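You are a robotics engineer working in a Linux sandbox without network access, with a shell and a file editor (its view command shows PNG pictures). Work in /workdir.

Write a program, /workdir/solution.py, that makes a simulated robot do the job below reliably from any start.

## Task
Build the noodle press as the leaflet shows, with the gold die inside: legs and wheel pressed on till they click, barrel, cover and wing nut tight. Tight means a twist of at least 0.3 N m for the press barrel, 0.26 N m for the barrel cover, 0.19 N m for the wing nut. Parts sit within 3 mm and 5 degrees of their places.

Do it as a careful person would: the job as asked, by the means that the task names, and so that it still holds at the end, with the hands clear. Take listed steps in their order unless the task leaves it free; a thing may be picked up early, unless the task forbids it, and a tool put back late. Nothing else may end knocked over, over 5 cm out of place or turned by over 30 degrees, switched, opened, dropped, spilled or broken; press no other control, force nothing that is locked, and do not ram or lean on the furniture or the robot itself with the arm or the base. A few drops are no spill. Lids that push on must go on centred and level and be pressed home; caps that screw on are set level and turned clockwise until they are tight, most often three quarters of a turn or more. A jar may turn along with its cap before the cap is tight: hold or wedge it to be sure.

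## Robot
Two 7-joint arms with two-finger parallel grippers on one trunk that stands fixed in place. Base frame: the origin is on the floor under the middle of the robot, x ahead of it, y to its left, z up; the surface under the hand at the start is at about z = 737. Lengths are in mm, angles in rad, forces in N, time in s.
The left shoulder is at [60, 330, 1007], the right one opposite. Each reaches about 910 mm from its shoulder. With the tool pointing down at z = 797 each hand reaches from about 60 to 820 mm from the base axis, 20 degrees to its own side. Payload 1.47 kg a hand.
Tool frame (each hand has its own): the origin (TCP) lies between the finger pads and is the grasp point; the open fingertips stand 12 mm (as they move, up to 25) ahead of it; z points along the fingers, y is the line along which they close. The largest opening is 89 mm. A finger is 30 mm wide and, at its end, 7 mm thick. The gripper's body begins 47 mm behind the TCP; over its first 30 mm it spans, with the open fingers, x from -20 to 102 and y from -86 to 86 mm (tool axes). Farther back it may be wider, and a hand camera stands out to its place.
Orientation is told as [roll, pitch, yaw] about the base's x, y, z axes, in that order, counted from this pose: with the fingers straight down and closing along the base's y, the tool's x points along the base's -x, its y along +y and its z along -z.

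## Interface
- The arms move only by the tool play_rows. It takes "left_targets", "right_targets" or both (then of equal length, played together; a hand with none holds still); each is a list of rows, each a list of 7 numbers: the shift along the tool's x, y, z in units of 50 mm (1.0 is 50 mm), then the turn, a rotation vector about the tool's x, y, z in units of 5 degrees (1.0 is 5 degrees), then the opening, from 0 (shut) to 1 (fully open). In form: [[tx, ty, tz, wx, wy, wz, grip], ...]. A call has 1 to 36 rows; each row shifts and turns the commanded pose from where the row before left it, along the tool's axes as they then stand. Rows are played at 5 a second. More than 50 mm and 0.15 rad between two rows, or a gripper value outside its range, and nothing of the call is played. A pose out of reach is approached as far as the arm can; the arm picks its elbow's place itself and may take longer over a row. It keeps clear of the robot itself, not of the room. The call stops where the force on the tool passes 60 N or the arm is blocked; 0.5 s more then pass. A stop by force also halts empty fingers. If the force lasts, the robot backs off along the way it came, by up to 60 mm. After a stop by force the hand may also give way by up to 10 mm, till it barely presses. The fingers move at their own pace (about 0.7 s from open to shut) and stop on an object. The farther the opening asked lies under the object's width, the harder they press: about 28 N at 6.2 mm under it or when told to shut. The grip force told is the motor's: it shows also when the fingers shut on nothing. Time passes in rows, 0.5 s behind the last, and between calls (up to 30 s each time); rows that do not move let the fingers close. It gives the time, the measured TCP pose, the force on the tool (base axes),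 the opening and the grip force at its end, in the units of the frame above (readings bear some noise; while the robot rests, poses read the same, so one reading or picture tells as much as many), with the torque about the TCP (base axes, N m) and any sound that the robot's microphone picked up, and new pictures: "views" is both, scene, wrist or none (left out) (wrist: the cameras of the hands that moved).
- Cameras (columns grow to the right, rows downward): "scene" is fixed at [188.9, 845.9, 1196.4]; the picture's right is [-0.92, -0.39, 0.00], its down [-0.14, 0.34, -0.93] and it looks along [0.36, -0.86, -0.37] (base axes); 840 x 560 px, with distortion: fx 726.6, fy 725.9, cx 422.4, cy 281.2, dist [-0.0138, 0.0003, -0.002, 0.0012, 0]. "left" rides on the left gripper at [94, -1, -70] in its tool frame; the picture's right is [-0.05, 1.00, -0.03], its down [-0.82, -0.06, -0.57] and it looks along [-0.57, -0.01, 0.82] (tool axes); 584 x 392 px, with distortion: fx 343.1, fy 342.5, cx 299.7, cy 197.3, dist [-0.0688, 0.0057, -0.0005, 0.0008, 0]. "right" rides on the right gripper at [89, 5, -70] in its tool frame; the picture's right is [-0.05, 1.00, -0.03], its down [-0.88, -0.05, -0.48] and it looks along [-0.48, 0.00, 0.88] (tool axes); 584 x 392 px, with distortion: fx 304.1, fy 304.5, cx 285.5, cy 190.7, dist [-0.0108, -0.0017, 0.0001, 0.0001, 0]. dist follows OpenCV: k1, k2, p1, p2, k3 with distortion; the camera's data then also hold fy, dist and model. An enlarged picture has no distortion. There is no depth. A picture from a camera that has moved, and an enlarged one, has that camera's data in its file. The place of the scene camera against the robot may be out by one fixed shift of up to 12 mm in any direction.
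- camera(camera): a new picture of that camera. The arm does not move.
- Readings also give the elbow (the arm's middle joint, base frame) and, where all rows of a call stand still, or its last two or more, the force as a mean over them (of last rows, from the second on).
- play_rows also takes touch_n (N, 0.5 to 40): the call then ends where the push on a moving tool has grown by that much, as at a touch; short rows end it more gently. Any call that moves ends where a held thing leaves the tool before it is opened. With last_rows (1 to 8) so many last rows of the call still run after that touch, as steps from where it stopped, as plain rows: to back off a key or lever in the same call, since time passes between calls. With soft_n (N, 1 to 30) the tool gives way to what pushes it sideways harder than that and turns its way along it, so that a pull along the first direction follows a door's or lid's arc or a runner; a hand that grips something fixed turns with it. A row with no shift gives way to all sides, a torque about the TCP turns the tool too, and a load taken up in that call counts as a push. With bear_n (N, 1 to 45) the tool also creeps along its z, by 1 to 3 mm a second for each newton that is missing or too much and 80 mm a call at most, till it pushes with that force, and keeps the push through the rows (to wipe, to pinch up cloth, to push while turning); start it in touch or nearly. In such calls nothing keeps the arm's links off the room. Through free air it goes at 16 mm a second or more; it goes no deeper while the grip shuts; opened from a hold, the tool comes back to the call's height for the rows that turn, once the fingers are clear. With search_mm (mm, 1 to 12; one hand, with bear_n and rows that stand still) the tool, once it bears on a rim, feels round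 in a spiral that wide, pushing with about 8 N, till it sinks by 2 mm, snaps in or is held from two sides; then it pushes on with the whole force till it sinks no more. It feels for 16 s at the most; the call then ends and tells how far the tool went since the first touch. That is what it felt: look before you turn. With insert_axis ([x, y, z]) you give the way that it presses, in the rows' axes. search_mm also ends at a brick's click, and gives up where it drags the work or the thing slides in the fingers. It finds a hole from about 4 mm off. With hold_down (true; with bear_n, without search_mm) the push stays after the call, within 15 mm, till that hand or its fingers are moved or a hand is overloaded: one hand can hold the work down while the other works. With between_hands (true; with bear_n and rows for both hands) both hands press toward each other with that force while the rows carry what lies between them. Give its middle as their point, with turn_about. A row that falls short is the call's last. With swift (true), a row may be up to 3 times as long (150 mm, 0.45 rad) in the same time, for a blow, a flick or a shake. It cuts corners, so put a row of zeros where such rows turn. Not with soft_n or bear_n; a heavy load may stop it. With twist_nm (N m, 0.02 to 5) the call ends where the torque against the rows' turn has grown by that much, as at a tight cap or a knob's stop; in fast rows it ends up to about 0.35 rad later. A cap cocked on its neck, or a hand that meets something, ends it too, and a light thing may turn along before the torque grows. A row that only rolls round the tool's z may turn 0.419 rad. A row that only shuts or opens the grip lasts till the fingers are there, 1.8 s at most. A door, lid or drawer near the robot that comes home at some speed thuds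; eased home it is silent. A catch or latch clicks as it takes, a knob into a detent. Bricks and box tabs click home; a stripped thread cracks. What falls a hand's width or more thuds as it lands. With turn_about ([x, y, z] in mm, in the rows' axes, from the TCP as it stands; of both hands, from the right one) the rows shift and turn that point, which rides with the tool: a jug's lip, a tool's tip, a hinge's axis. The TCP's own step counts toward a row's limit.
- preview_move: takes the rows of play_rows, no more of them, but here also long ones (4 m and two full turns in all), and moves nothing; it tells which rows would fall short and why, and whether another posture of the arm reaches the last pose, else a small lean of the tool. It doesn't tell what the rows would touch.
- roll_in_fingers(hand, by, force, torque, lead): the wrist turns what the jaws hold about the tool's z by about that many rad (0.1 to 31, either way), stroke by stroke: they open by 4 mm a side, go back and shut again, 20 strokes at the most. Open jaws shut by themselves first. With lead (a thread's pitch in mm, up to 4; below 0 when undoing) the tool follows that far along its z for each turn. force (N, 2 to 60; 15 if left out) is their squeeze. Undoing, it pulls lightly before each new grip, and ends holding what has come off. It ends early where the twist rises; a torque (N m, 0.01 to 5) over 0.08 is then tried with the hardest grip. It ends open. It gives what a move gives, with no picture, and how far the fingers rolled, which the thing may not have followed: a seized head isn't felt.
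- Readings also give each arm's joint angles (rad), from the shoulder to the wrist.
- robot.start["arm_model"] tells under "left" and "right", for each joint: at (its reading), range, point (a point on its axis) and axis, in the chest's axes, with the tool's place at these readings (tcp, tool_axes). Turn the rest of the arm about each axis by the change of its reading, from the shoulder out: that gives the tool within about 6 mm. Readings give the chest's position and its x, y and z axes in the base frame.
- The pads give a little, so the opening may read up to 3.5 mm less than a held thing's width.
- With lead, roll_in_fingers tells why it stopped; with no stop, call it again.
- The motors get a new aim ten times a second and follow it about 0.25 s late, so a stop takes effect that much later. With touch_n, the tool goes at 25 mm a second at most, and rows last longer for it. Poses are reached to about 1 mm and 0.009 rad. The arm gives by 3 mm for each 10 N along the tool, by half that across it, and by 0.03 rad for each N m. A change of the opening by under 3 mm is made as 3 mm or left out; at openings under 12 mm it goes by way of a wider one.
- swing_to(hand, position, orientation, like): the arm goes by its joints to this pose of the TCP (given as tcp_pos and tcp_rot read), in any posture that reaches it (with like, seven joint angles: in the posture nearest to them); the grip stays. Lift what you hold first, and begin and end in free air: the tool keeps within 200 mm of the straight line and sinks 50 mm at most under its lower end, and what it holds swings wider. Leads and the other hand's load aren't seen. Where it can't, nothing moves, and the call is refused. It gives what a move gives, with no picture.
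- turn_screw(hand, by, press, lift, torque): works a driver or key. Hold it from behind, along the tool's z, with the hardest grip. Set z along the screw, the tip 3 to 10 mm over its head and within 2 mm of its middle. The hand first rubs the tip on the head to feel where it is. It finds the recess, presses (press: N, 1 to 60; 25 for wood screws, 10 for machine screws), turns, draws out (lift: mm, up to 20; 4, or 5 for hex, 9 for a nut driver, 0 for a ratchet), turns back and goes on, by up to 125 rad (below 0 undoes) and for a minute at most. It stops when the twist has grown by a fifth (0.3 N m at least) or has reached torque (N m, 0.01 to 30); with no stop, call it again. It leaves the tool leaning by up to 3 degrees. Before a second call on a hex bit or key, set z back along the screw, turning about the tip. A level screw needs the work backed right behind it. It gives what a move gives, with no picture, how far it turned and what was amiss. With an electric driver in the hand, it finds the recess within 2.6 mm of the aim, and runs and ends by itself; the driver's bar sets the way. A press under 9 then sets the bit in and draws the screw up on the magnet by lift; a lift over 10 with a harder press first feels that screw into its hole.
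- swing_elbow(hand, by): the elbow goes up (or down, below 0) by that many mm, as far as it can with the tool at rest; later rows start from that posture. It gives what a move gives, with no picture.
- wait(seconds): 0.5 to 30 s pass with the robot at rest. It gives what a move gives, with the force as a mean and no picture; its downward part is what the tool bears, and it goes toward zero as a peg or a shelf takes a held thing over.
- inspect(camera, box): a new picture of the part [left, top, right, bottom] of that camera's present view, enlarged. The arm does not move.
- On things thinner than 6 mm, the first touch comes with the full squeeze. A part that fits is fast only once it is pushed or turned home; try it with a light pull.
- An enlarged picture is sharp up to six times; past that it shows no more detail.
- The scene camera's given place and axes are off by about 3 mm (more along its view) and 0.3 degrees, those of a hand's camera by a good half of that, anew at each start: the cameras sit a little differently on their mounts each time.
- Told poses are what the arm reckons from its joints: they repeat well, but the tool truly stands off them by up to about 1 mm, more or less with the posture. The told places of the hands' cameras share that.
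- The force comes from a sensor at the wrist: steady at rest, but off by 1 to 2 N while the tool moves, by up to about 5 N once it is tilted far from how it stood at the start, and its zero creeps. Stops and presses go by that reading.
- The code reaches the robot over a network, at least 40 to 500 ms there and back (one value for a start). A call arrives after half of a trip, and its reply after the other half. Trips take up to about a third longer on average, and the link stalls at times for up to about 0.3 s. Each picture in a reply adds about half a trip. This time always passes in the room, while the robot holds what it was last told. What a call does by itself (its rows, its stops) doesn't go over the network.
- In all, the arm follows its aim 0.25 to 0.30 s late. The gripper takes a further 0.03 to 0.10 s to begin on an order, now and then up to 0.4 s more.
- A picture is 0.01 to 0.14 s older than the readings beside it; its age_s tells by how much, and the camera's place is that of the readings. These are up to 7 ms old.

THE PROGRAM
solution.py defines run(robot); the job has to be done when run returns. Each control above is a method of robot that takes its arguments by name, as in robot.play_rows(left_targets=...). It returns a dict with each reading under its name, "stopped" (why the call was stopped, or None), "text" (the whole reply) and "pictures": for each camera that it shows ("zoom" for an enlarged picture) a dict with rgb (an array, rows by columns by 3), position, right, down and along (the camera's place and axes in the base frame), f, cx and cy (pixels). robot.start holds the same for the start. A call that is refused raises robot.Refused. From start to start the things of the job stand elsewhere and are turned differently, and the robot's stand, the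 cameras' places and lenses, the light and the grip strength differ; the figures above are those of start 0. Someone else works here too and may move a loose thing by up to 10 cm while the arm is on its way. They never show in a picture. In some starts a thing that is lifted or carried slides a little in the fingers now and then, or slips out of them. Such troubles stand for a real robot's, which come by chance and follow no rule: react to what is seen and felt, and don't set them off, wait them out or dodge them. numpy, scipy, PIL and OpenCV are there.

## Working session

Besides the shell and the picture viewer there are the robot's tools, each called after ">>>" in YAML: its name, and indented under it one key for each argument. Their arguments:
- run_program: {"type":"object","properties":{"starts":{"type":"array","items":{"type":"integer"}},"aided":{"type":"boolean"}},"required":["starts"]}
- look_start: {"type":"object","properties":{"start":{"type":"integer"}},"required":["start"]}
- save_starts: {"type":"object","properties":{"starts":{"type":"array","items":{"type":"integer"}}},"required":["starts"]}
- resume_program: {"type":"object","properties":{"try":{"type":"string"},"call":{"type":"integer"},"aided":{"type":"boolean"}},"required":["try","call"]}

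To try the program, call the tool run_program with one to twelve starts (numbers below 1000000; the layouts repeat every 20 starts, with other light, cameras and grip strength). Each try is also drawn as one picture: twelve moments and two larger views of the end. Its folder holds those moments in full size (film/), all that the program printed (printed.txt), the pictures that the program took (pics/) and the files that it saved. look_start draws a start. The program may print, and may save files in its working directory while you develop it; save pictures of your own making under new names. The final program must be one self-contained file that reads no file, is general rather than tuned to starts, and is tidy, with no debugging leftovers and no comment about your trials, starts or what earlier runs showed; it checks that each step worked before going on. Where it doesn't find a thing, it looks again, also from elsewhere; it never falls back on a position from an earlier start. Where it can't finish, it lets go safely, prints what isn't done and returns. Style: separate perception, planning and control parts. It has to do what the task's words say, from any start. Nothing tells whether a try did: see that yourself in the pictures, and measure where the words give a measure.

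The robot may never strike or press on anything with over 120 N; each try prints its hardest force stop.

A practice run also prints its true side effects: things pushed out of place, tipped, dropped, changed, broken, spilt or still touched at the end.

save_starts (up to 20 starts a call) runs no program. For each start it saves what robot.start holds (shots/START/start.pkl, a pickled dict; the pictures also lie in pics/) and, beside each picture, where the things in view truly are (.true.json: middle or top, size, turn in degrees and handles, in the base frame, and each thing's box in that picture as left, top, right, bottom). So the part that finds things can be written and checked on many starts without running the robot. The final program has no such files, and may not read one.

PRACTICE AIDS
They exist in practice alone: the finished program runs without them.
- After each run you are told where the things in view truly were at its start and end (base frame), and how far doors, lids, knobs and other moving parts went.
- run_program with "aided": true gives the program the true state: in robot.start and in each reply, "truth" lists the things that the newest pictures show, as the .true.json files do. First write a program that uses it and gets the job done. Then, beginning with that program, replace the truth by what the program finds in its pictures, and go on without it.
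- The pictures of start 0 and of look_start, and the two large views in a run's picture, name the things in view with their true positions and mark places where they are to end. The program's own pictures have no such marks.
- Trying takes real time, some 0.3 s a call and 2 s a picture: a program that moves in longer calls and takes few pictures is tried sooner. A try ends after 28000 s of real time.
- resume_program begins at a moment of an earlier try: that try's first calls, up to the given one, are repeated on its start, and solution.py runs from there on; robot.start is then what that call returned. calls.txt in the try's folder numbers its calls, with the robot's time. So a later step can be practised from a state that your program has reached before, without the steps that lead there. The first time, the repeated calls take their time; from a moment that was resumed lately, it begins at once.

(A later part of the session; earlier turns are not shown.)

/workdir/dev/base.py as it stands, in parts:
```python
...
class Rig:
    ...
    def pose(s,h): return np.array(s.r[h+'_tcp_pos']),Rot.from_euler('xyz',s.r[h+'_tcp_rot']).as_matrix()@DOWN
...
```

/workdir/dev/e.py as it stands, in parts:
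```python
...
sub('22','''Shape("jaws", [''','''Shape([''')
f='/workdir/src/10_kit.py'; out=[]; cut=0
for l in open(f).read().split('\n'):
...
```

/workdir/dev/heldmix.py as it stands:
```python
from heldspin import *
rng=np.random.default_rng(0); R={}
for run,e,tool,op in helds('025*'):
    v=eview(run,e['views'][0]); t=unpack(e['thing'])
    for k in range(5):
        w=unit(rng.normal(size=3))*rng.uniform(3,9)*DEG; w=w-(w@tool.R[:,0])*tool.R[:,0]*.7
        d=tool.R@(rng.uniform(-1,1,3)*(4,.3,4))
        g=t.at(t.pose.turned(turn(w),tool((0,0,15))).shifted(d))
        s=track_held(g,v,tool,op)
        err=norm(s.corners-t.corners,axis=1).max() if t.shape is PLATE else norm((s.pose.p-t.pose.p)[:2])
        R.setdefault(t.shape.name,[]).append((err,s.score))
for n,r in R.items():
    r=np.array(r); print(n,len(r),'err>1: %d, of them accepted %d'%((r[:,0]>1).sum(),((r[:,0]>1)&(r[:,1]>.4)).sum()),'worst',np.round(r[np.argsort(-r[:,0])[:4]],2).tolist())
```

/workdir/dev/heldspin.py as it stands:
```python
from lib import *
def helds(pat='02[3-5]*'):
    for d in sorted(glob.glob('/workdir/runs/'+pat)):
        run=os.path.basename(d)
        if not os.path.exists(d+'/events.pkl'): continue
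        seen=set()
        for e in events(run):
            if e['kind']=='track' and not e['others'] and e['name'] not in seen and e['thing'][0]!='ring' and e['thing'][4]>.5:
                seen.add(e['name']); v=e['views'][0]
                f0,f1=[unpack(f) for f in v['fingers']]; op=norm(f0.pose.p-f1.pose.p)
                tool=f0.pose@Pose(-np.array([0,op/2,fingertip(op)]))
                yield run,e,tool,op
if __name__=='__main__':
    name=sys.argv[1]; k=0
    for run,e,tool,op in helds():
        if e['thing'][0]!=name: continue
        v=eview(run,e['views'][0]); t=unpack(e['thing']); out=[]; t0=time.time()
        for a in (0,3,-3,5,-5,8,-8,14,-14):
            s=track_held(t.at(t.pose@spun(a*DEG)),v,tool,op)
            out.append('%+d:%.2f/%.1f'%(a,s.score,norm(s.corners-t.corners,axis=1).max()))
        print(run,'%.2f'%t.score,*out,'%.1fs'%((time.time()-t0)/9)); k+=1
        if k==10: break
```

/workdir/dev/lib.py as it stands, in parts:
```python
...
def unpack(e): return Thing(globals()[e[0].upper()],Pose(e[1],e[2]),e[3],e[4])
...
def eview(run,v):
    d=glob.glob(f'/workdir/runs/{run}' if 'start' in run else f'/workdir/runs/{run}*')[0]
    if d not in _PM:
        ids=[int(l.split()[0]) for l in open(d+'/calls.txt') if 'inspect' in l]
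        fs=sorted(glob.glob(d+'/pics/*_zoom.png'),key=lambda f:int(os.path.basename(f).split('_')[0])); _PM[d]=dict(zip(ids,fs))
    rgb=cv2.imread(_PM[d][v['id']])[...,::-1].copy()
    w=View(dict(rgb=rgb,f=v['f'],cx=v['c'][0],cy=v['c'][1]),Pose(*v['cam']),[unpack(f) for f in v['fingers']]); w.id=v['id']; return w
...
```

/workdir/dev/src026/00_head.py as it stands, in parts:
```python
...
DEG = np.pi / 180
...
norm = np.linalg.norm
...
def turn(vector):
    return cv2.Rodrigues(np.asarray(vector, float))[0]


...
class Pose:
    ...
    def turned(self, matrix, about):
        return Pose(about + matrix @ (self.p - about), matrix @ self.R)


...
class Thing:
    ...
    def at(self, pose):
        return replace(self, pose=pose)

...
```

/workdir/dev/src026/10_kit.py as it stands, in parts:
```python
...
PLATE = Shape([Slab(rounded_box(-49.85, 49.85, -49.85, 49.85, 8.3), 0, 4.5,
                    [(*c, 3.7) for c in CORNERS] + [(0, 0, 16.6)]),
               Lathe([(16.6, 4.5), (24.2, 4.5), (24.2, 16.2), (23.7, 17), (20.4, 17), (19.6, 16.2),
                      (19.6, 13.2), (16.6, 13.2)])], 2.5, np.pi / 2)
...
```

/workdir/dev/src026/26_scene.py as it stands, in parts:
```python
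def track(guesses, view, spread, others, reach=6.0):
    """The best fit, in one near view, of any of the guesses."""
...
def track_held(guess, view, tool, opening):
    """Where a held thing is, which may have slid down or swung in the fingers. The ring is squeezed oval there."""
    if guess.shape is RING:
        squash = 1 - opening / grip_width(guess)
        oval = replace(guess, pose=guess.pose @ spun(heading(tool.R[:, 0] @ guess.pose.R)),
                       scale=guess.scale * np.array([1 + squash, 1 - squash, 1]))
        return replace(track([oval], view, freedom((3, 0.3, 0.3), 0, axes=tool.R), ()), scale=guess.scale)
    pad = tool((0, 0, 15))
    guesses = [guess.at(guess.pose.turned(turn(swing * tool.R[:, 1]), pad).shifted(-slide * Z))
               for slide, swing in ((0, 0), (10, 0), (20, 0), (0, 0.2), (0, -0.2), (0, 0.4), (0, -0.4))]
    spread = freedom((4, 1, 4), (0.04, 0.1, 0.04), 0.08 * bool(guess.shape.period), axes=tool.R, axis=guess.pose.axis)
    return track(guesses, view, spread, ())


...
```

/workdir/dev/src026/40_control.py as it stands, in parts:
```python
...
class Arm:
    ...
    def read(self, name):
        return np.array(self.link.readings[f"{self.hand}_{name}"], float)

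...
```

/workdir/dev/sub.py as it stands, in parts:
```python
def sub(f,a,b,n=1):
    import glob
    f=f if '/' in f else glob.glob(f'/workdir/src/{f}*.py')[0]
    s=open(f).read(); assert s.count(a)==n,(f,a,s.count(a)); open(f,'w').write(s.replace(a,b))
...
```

View /workdir/pics/b.png

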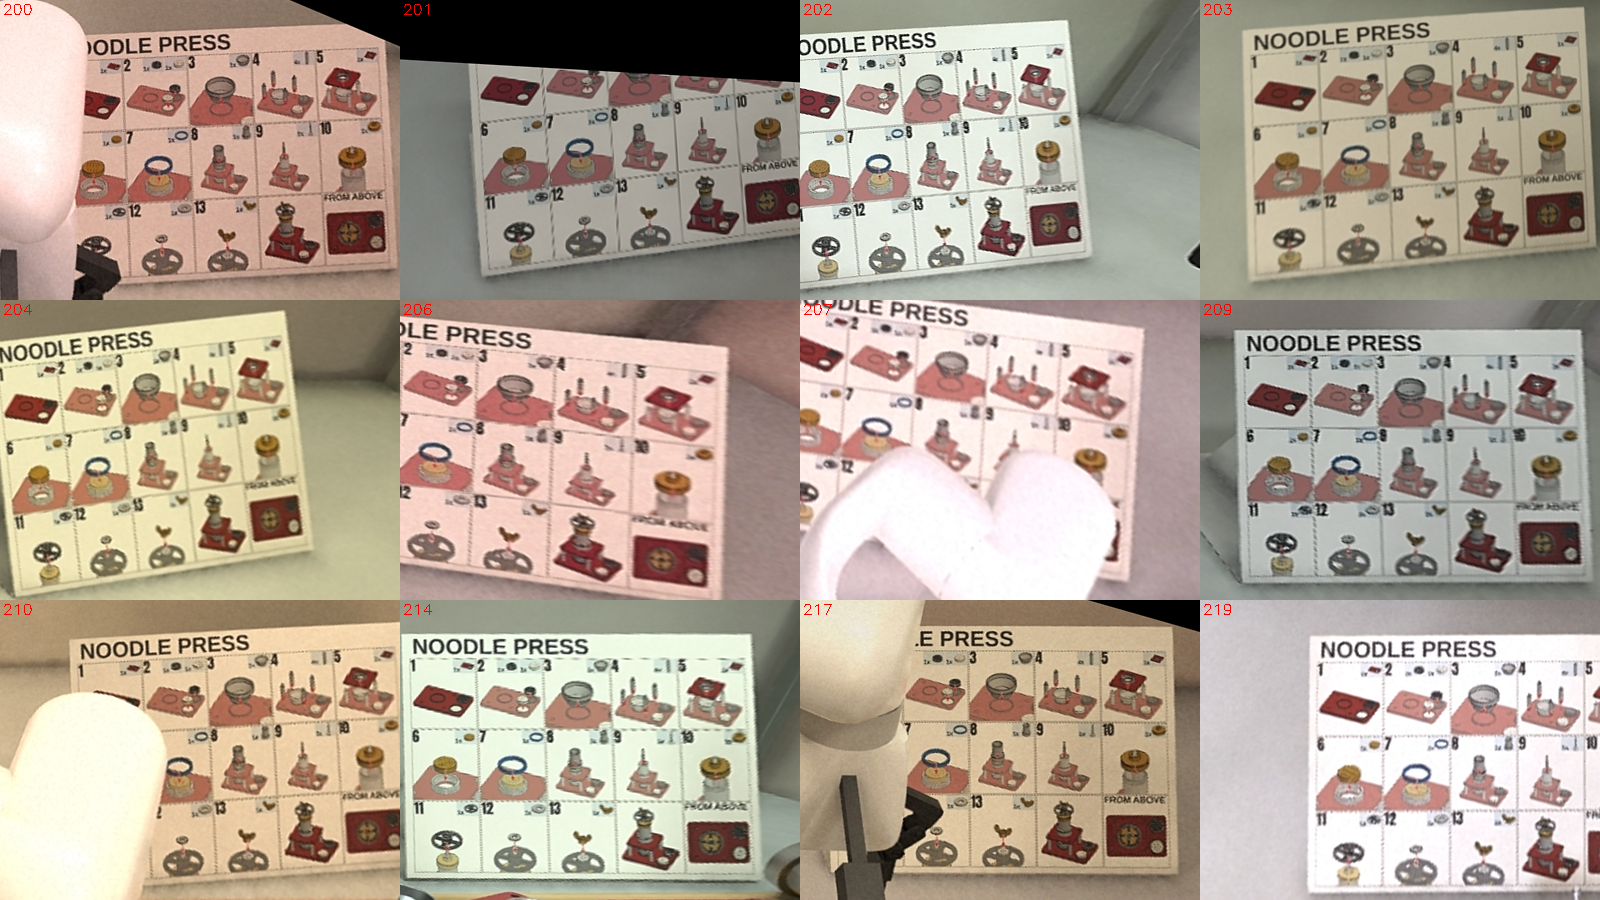

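```bash
cd /workdir && export OMP_NUM_THREADS=1 OPENBLAS_NUM_THREADS=1 && python - <<'EOF'
p='src/24_search.py'; s=open(p).read()
old='''    return track(guesses, view, spread, ())
'''
new='''    seen = track(guesses, view, spread, ())
    for _ in range(3):
        axes = [tool.R[:, 1], seen.pose.axis] if guess.shape is PLATE else [tool.R[:, 1]]
        starts = [start.at(start.pose.turned(turn(angle * axis), pad))
                  for start in (guess, seen) for axis in axes for angle in np.linspace(-0.24, 0.24, 15)]
        rival = max((track([start], view, spread, ()) for start in starts), key=lambda thing: thing.score)
        if rival.score < seen.score + 0.02:
            break
        seen = rival
    return seen
'''
assert s.count(old)==1; s=s.replace(old,new)
old='''"""Where a held thing is, which may have slid down or swung in the fingers. The ring is squeezed oval there."""'''
assert s.count(old)==1
s=s.replace(old,'''"""Where a held thing is, which may have slid, swung or spun in the fingers. The ring is squeezed oval there."""''')
open(p,'w').write(s)
EOF
cat > dev/heldsame.py <<'EOF'
from heldspin import *
R={}
for run,e,tool,op in helds('02[2-5]*'):
    v=eview(run,e['views'][0]); t=unpack(e['thing']); g=unpack(e['guess']); t0=time.time()
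    s=track_held(g,v,tool,op); err=norm(s.corners-t.corners,axis=1).max() if t.shape is PLATE else norm((s.pose.p-t.pose.p)[:2])
    R.setdefault(t.shape.name,[]).append(time.time()-t0)
    if err>.3: print(run,e['name'],v.id,'old %.2f t%.1f new %.2f t%.1f guess t%.1f diff %.1f'%(t.score,t.tilt/DEG,s.score,s.tilt/DEG,g.tilt/DEG,err))
print({n:(len(r),round(np.mean(r),2)) for n,r in R.items()})
EOF
(python dev/heldspin.py plate > /tmp/p.txt; python dev/heldsame.py > /tmp/s.txt) &
python dev/heldmix.py; wait; cat /tmp/p.txt /tmp/s.txt
```

```text
die 120 err>1: 0, of them accepted 0 worst [[0.16, 0.81], [0.14, 0.81], [0.11, 0.82], [0.1, 0.78]]
bowl 40 err>1: 6, of them accepted 6 worst [[1.64, 0.47], [1.57, 0.59], [1.44, 0.63], [1.3, 0.57]]
leg 160 err>1: 75, of them accepted 75 worst [[6.8, 0.55], [6.3, 0.49], [5.8, 0.54], [5.6, 0.55]]
plate 40 err>1: 16, of them accepted 15 worst [[12.23, 0.4], [10.31, 0.47], [9.93, 0.39], [9.12, 0.44]]
barrel 40 err>1: 26, of them accepted 26 worst [[9.97, 0.45], [9.37, 0.44], [9.29, 0.4], [6.61, 0.49]]
piston 40 err>1: 3, of them accepted 3 worst [[1.5, 0.61], [1.16, 0.55], [1.06, 0.58], [0.99, 0.61]]
cover 40 err>1: 1, of them accepted 1 worst [[2.53, 0.57], [0.95, 0.58], [0.75, 0.67], [0.14, 0.67]]
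wheel 40 err>1: 1, of them accepted 1 worst [[1.29, 0.5], [0.7, 0.46], [0.29, 0.7], [0.12, 0.69]]
washer 40 err>1: 0, of them accepted 0 worst [[0.72, 0.68], [0.52, 0.82], [0.41, 0.82], [0.38, 0.82]]
nut 40 err>1: 1, of them accepted 1 worst [[1.52, 0.64], [0.66, 0.82], [0.52, 0.67], [0.37, 0.82]]
023_start62 0.75 +0:0.75/0.0 +3:0.75/0.0 -3:0.75/0.0 +5:0.58/1.4 -5:0.75/0.2 +8:0.44/10.0 -8:0.45/10.5 +14:0.44/15.9 -14:0.45/15.9 0.1s
023_start65 0.75 +0:0.75/0.1 +3:0.73/0.4 -3:0.75/0.2 +5:0.73/0.7 -5:0.75/0.3 +8:0.44/11.1 -8:0.45/13.5 +14:0.43/19.2 -14:0.43/16.6 0.1s
023_start69 0.75 +0:0.75/0.0 +3:0.56/5.8 -3:0.55/5.1 +5:0.56/5.8 -5:0.55/5.2 +8:0.52/10.0 -8:0.50/10.9 +14:0.49/20.1 -14:0.48/20.0 0.2s
023_start71 0.78 +0:0.78/0.0 +3:0.78/0.0 -3:0.78/0.0 +5:0.77/0.2 -5:0.77/0.2 +8:0.49/10.4 -8:0.48/13.2 +14:0.48/18.9 -14:0.48/13.7 0.1s
024_start81 0.79 +0:0.79/0.0 +3:0.60/3.4 -3:0.63/2.0 +5:0.60/4.4 -5:0.61/3.8 +8:0.53/10.1 -8:0.54/10.0 +14:0.51/17.1 -14:0.52/16.5 0.2s
024_start90 0.71 +0:0.71/0.0 +3:0.72/0.1 -3:0.71/0.0 +5:0.45/6.4 -5:0.70/0.4 +8:0.46/10.7 -8:0.44/10.7 +14:0.44/20.6 -14:0.44/17.0 0.1s
024_start94 0.76 +0:0.77/0.0 +3:0.77/0.0 -3:0.77/0.0 +5:0.73/0.6 -5:0.60/1.8 +8:0.46/12.9 -8:0.47/10.4 +14:0.45/15.1 -14:0.46/19.0 0.1s
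025_start105 0.68 +0:0.68/0.0 +3:0.68/0.1 -3:0.68/0.0 +5:0.61/1.0 -5:0.67/0.3 +8:0.40/10.8 -8:0.41/13.4 +14:0.39/18.8 -14:0.41/15.7 0.1s
025_start111 0.73 +0:0.73/0.0 +3:0.73/0.0 -3:0.74/0.4 +5:0.73/0.2 -5:0.74/0.4 +8:0.44/10.4 -8:0.43/10.0 +14:0.44/17.3 -14:0.46/14.7 0.1s
025_start88 0.70 +0:0.70/0.2 +3:0.70/0.2 -3:0.70/0.0 +5:0.70/0.2 -5:0.70/0.2 +8:0.43/10.4 -8:0.43/10.6 +14:0.44/14.8 -14:0.42/18.6 0.1s
{'die': (56, np.float64(0.08)), 'bowl': (20, np.float64(0.08)), 'leg': (76, np.float64(0.08)), 'plate': (19, np.float64(0.09)), 'barrel': (18, np.float64(0.08)), 'piston': (17, np.float64(0.1)), 'cover': (18, np.float64(0.08)), 'wheel': (17, np.float64(0.08)), 'washer': (16, np.float64(0.08)), 'nut': (17, np.float64(0.1))}Traceback (most recent call last):
  File "<stdin>", line 15, in <module>
AssertionError
```

```bash
cd /workdir && grep -n 'def track_held\|track(guesses, view, spread' src/*.py; tail -c 300 src/24_search.py | cat -A | tail -5; cat dev/sub.py; diff -r src dev/src026 && echo unchanged
```

```text
src/26_scene.py:3:def track(guesses, view, spread, others, reach=6.0):
src/26_scene.py:13:def track_held(guess, view, tool, opening):
src/26_scene.py:24:    return track(guesses, view, spread, ())
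    for coarse in (1.5, 0.8):$
        thing = fit(thing, views, loose(thing, 3, 0.1), 3, known, slack=0.8, coarse=coarse)$
        if thing.score < 0.3:$
            break$
    return thing$
def sub(f,a,b,n=1):
    import glob
    f=f if '/' in f else glob.glob(f'/workdir/src/{f}*.py')[0]
    s=open(f).read(); assert s.count(a)==n,(f,a,s.count(a)); open(f,'w').write(s.replace(a,b))
def between(f,a,b,new):
    """replace from the start of a up to (not including) b"""
    import glob
    f=f if '/' in f else glob.glob(f'/workdir/src/{f}*.py')[0]
    s=open(f).read(); assert s.count(a)==1,(f,a,s.count(a)); i=s.index(a); j=s.index(b,i+len(a)) if b else len(s)
    open(f,'w').write(s[:i]+new+s[j:])
unchanged
```

```bash
cd /workdir && export OMP_NUM_THREADS=1 OPENBLAS_NUM_THREADS=1 && set -e && PYTHONPATH=dev python - <<'EOF'
from sub import sub
sub('26','''    return track(guesses, view, spread, ())
''','''    seen = track(guesses, view, spread, ())
    for _ in range(3):
        axes = [tool.R[:, 1], seen.pose.axis] if guess.shape is PLATE else [tool.R[:, 1]]
        starts = [start.at(start.pose.turned(turn(angle * axis), pad))
                  for start in (guess, seen) for axis in axes for angle in np.linspace(-0.24, 0.24, 15)]
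        rival = max((track([start], view, spread, ()) for start in starts), key=lambda thing: thing.score)
        if rival.score < seen.score + 0.02:
            break
        seen = rival
    return seen
''')
sub('26','which may have slid down or swung in the fingers.','which may have slid, swung or spun in the fingers.')
EOF
(python dev/heldspin.py plate > /tmp/p.txt; python dev/heldsame.py > /tmp/s.txt) &
python dev/heldmix.py > /tmp/m.txt; wait; cat /tmp/m.txt /tmp/p.txt /tmp/s.txt
```

```text
Still running in the background as job /tmp/bash_jobs.1000/771c8cc142aa (pid 11366).
```

```bash
cat /tmp/bash_jobs.1000/771c8cc142aa/stdout /tmp/bash_jobs.1000/771c8cc142aa/stderr
```

```text
die 120 err>1: 0, of them accepted 0 worst [[0.16, 0.81], [0.14, 0.81], [0.11, 0.82], [0.1, 0.78]]
bowl 40 err>1: 0, of them accepted 0 worst [[0.09, 0.91], [0.07, 0.9], [0.07, 0.89], [0.06, 0.88]]
leg 160 err>1: 0, of them accepted 0 worst [[0.56, 0.81], [0.54, 0.82], [0.51, 0.8], [0.5, 0.8]]
plate 40 err>1: 0, of them accepted 0 worst [[0.37, 0.74], [0.32, 0.74], [0.3, 0.73], [0.26, 0.75]]
barrel 40 err>1: 2, of them accepted 2 worst [[9.92, 0.44], [7.14, 0.51], [0.05, 0.78], [0.04, 0.81]]
piston 40 err>1: 0, of them accepted 0 worst [[0.49, 0.7], [0.4, 0.75], [0.4, 0.62], [0.27, 0.67]]
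cover 40 err>1: 0, of them accepted 0 worst [[0.14, 0.67], [0.08, 0.74], [0.06, 0.73], [0.06, 0.67]]
wheel 40 err>1: 0, of them accepted 0 worst [[0.07, 0.78], [0.07, 0.82], [0.03, 0.77], [0.03, 0.82]]
washer 40 err>1: 0, of them accepted 0 worst [[0.52, 0.82], [0.41, 0.82], [0.38, 0.82], [0.32, 0.82]]
nut 40 err>1: 0, of them accepted 0 worst [[0.37, 0.82], [0.31, 0.82], [0.31, 0.84], [0.24, 0.81]]
023_start62 0.75 +0:0.75/0.0 +3:0.75/0.0 -3:0.75/0.0 +5:0.75/0.0 -5:0.75/0.2 +8:0.75/0.0 -8:0.75/0.0 +14:0.75/0.0 -14:0.75/0.0 3.0s
023_start65 0.75 +0:0.75/0.1 +3:0.73/0.4 -3:0.75/0.2 +5:0.75/0.2 -5:0.75/0.3 +8:0.75/0.2 -8:0.75/0.2 +14:0.75/0.1 -14:0.75/0.2 3.0s
023_start69 0.75 +0:0.75/0.0 +3:0.75/0.0 -3:0.75/0.0 +5:0.75/0.0 -5:0.75/0.0 +8:0.75/0.0 -8:0.75/0.0 +14:0.75/0.0 -14:0.75/0.0 3.7s
023_start71 0.78 +0:0.78/0.0 +3:0.78/0.0 -3:0.78/0.0 +5:0.77/0.2 -5:0.77/0.2 +8:0.78/0.0 -8:0.78/0.0 +14:0.78/0.0 -14:0.78/0.0 2.8s
024_start81 0.79 +0:0.79/0.0 +3:0.79/0.1 -3:0.79/0.0 +5:0.79/0.0 -5:0.79/0.0 +8:0.79/0.0 -8:0.79/0.0 +14:0.79/0.0 -14:0.79/0.0 3.6s
024_start90 0.71 +0:0.71/0.0 +3:0.72/0.1 -3:0.71/0.0 +5:0.72/0.1 -5:0.72/0.1 +8:0.72/0.1 -8:0.72/0.1 +14:0.72/0.1 -14:0.71/0.0 3.2s
024_start94 0.76 +0:0.77/0.0 +3:0.77/0.0 -3:0.77/0.0 +5:0.77/0.0 -5:0.77/0.0 +8:0.77/0.0 -8:0.77/0.0 +14:0.77/0.0 -14:0.77/0.0 3.2s
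025_start105 0.68 +0:0.68/0.0 +3:0.68/0.1 -3:0.68/0.0 +5:0.68/0.0 -5:0.67/0.3 +8:0.68/0.1 -8:0.68/0.0 +14:0.68/0.1 -14:0.68/0.0 3.1s
025_start111 0.73 +0:0.73/0.0 +3:0.73/0.0 -3:0.74/0.4 +5:0.73/0.2 -5:0.74/0.4 +8:0.74/0.1 -8:0.74/0.1 +14:0.74/0.1 -14:0.74/0.4 2.8s
025_start88 0.70 +0:0.70/0.2 +3:0.70/0.2 -3:0.70/0.0 +5:0.70/0.2 -5:0.70/0.2 +8:0.70/0.2 -8:0.70/0.2 +14:0.70/0.2 -14:0.70/0.0 2.8s
022_start70 leg 2 237 old 0.69 t0.4 new 0.73 t1.1 guess t0.9 diff 0.6
022_start74 nut 580 old 0.54 t2.5 new 0.84 t12.7 guess t0.3 diff 3.0
024_start90 leg 2 319 old 0.69 t0.7 new 0.72 t1.0 guess t0.7 diff 0.5
025_start96 leg 3 228 old 0.60 t2.1 new 0.82 t0.5 guess t0.5 diff 0.5
025_start98 leg 3 209 old 0.58 t1.4 new 0.81 t1.4 guess t0.8 diff 0.5
{'die': (56, np.float64(0.67)), 'bowl': (20, np.float64(0.84)), 'leg': (76, np.float64(0.66)), 'plate': (19, np.float64(1.91)), 'barrel': (18, np.float64(0.83)), 'piston': (17, np.float64(1.0)), 'cover': (18, np.float64(0.77)), 'wheel': (17, np.float64(0.99)), 'washer': (16, np.float64(0.81)), 'nut': (17, np.float64(0.93))}
```

```bash
cd /workdir && python - <<'EOF'
import re
for p in ('src/00_head.py','src/10_kit.py'):
    s=open(p).read(); print(repr(s[:12]),repr(s[-30:]))
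s=open('src/00_head.py').read().rstrip('\n')+'\n'; open('src/00_head.py','w').write(s)
s='\n\n'+open('src/10_kit.py').read().lstrip('\n'); open('src/10_kit.py','w').write(s)
EOF
dev/mk.sh final && python dev/lint.py | head -3; diff dev/solution_run026.py solution.py; grep -n -i -E 'open\(|pickle|truth|print\(|#' solution.py | grep -v '====' ; python - <<'EOF'
import re; s=open('/workdir/solution.py').read(); print('extra blank runs',len(re.findall(r'\n\n\n\n',s)))
EOF
```

```text
'"""Builds th' '    return points, tangents\n\n\n'
'\n\nEDGEWISE =' ' = ("black die", "white die")\n'
2125 solution.py
undefined set()
unused ['__matmul__', '__call__']
long []
300,301d299
< 
< 
861c859
<     """Where a held thing is, which may have slid down or swung in the fingers. The ring is squeezed oval there."""
---
>     """Where a held thing is, which may have slid, swung or spun in the fingers. The ring is squeezed oval there."""
871c869,878
<     return track(guesses, view, spread, ())
---
>     seen = track(guesses, view, spread, ())
>     for _ in range(3):
>         axes = [tool.R[:, 1], seen.pose.axis] if guess.shape is PLATE else [tool.R[:, 1]]
>         starts = [start.at(start.pose.turned(turn(angle * axis), pad))
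>                   for start in (guess, seen) for axis in axes for angle in np.linspace(-0.24, 0.24, 15)]
>         rival = max((track([start], view, spread, ()) for start in starts), key=lambda thing: thing.score)
>         if rival.score < seen.score + 0.02:
>             break
>         seen = rival
>     return seen
19:# Geometry
445:# Perception
1053:# Planning
1489:# Control
1721:# The job
1894:            print(f"Stopped at the {left[0]}: {setback}. Not done: {', '.join(left)}.")
extra blank runs 0
```

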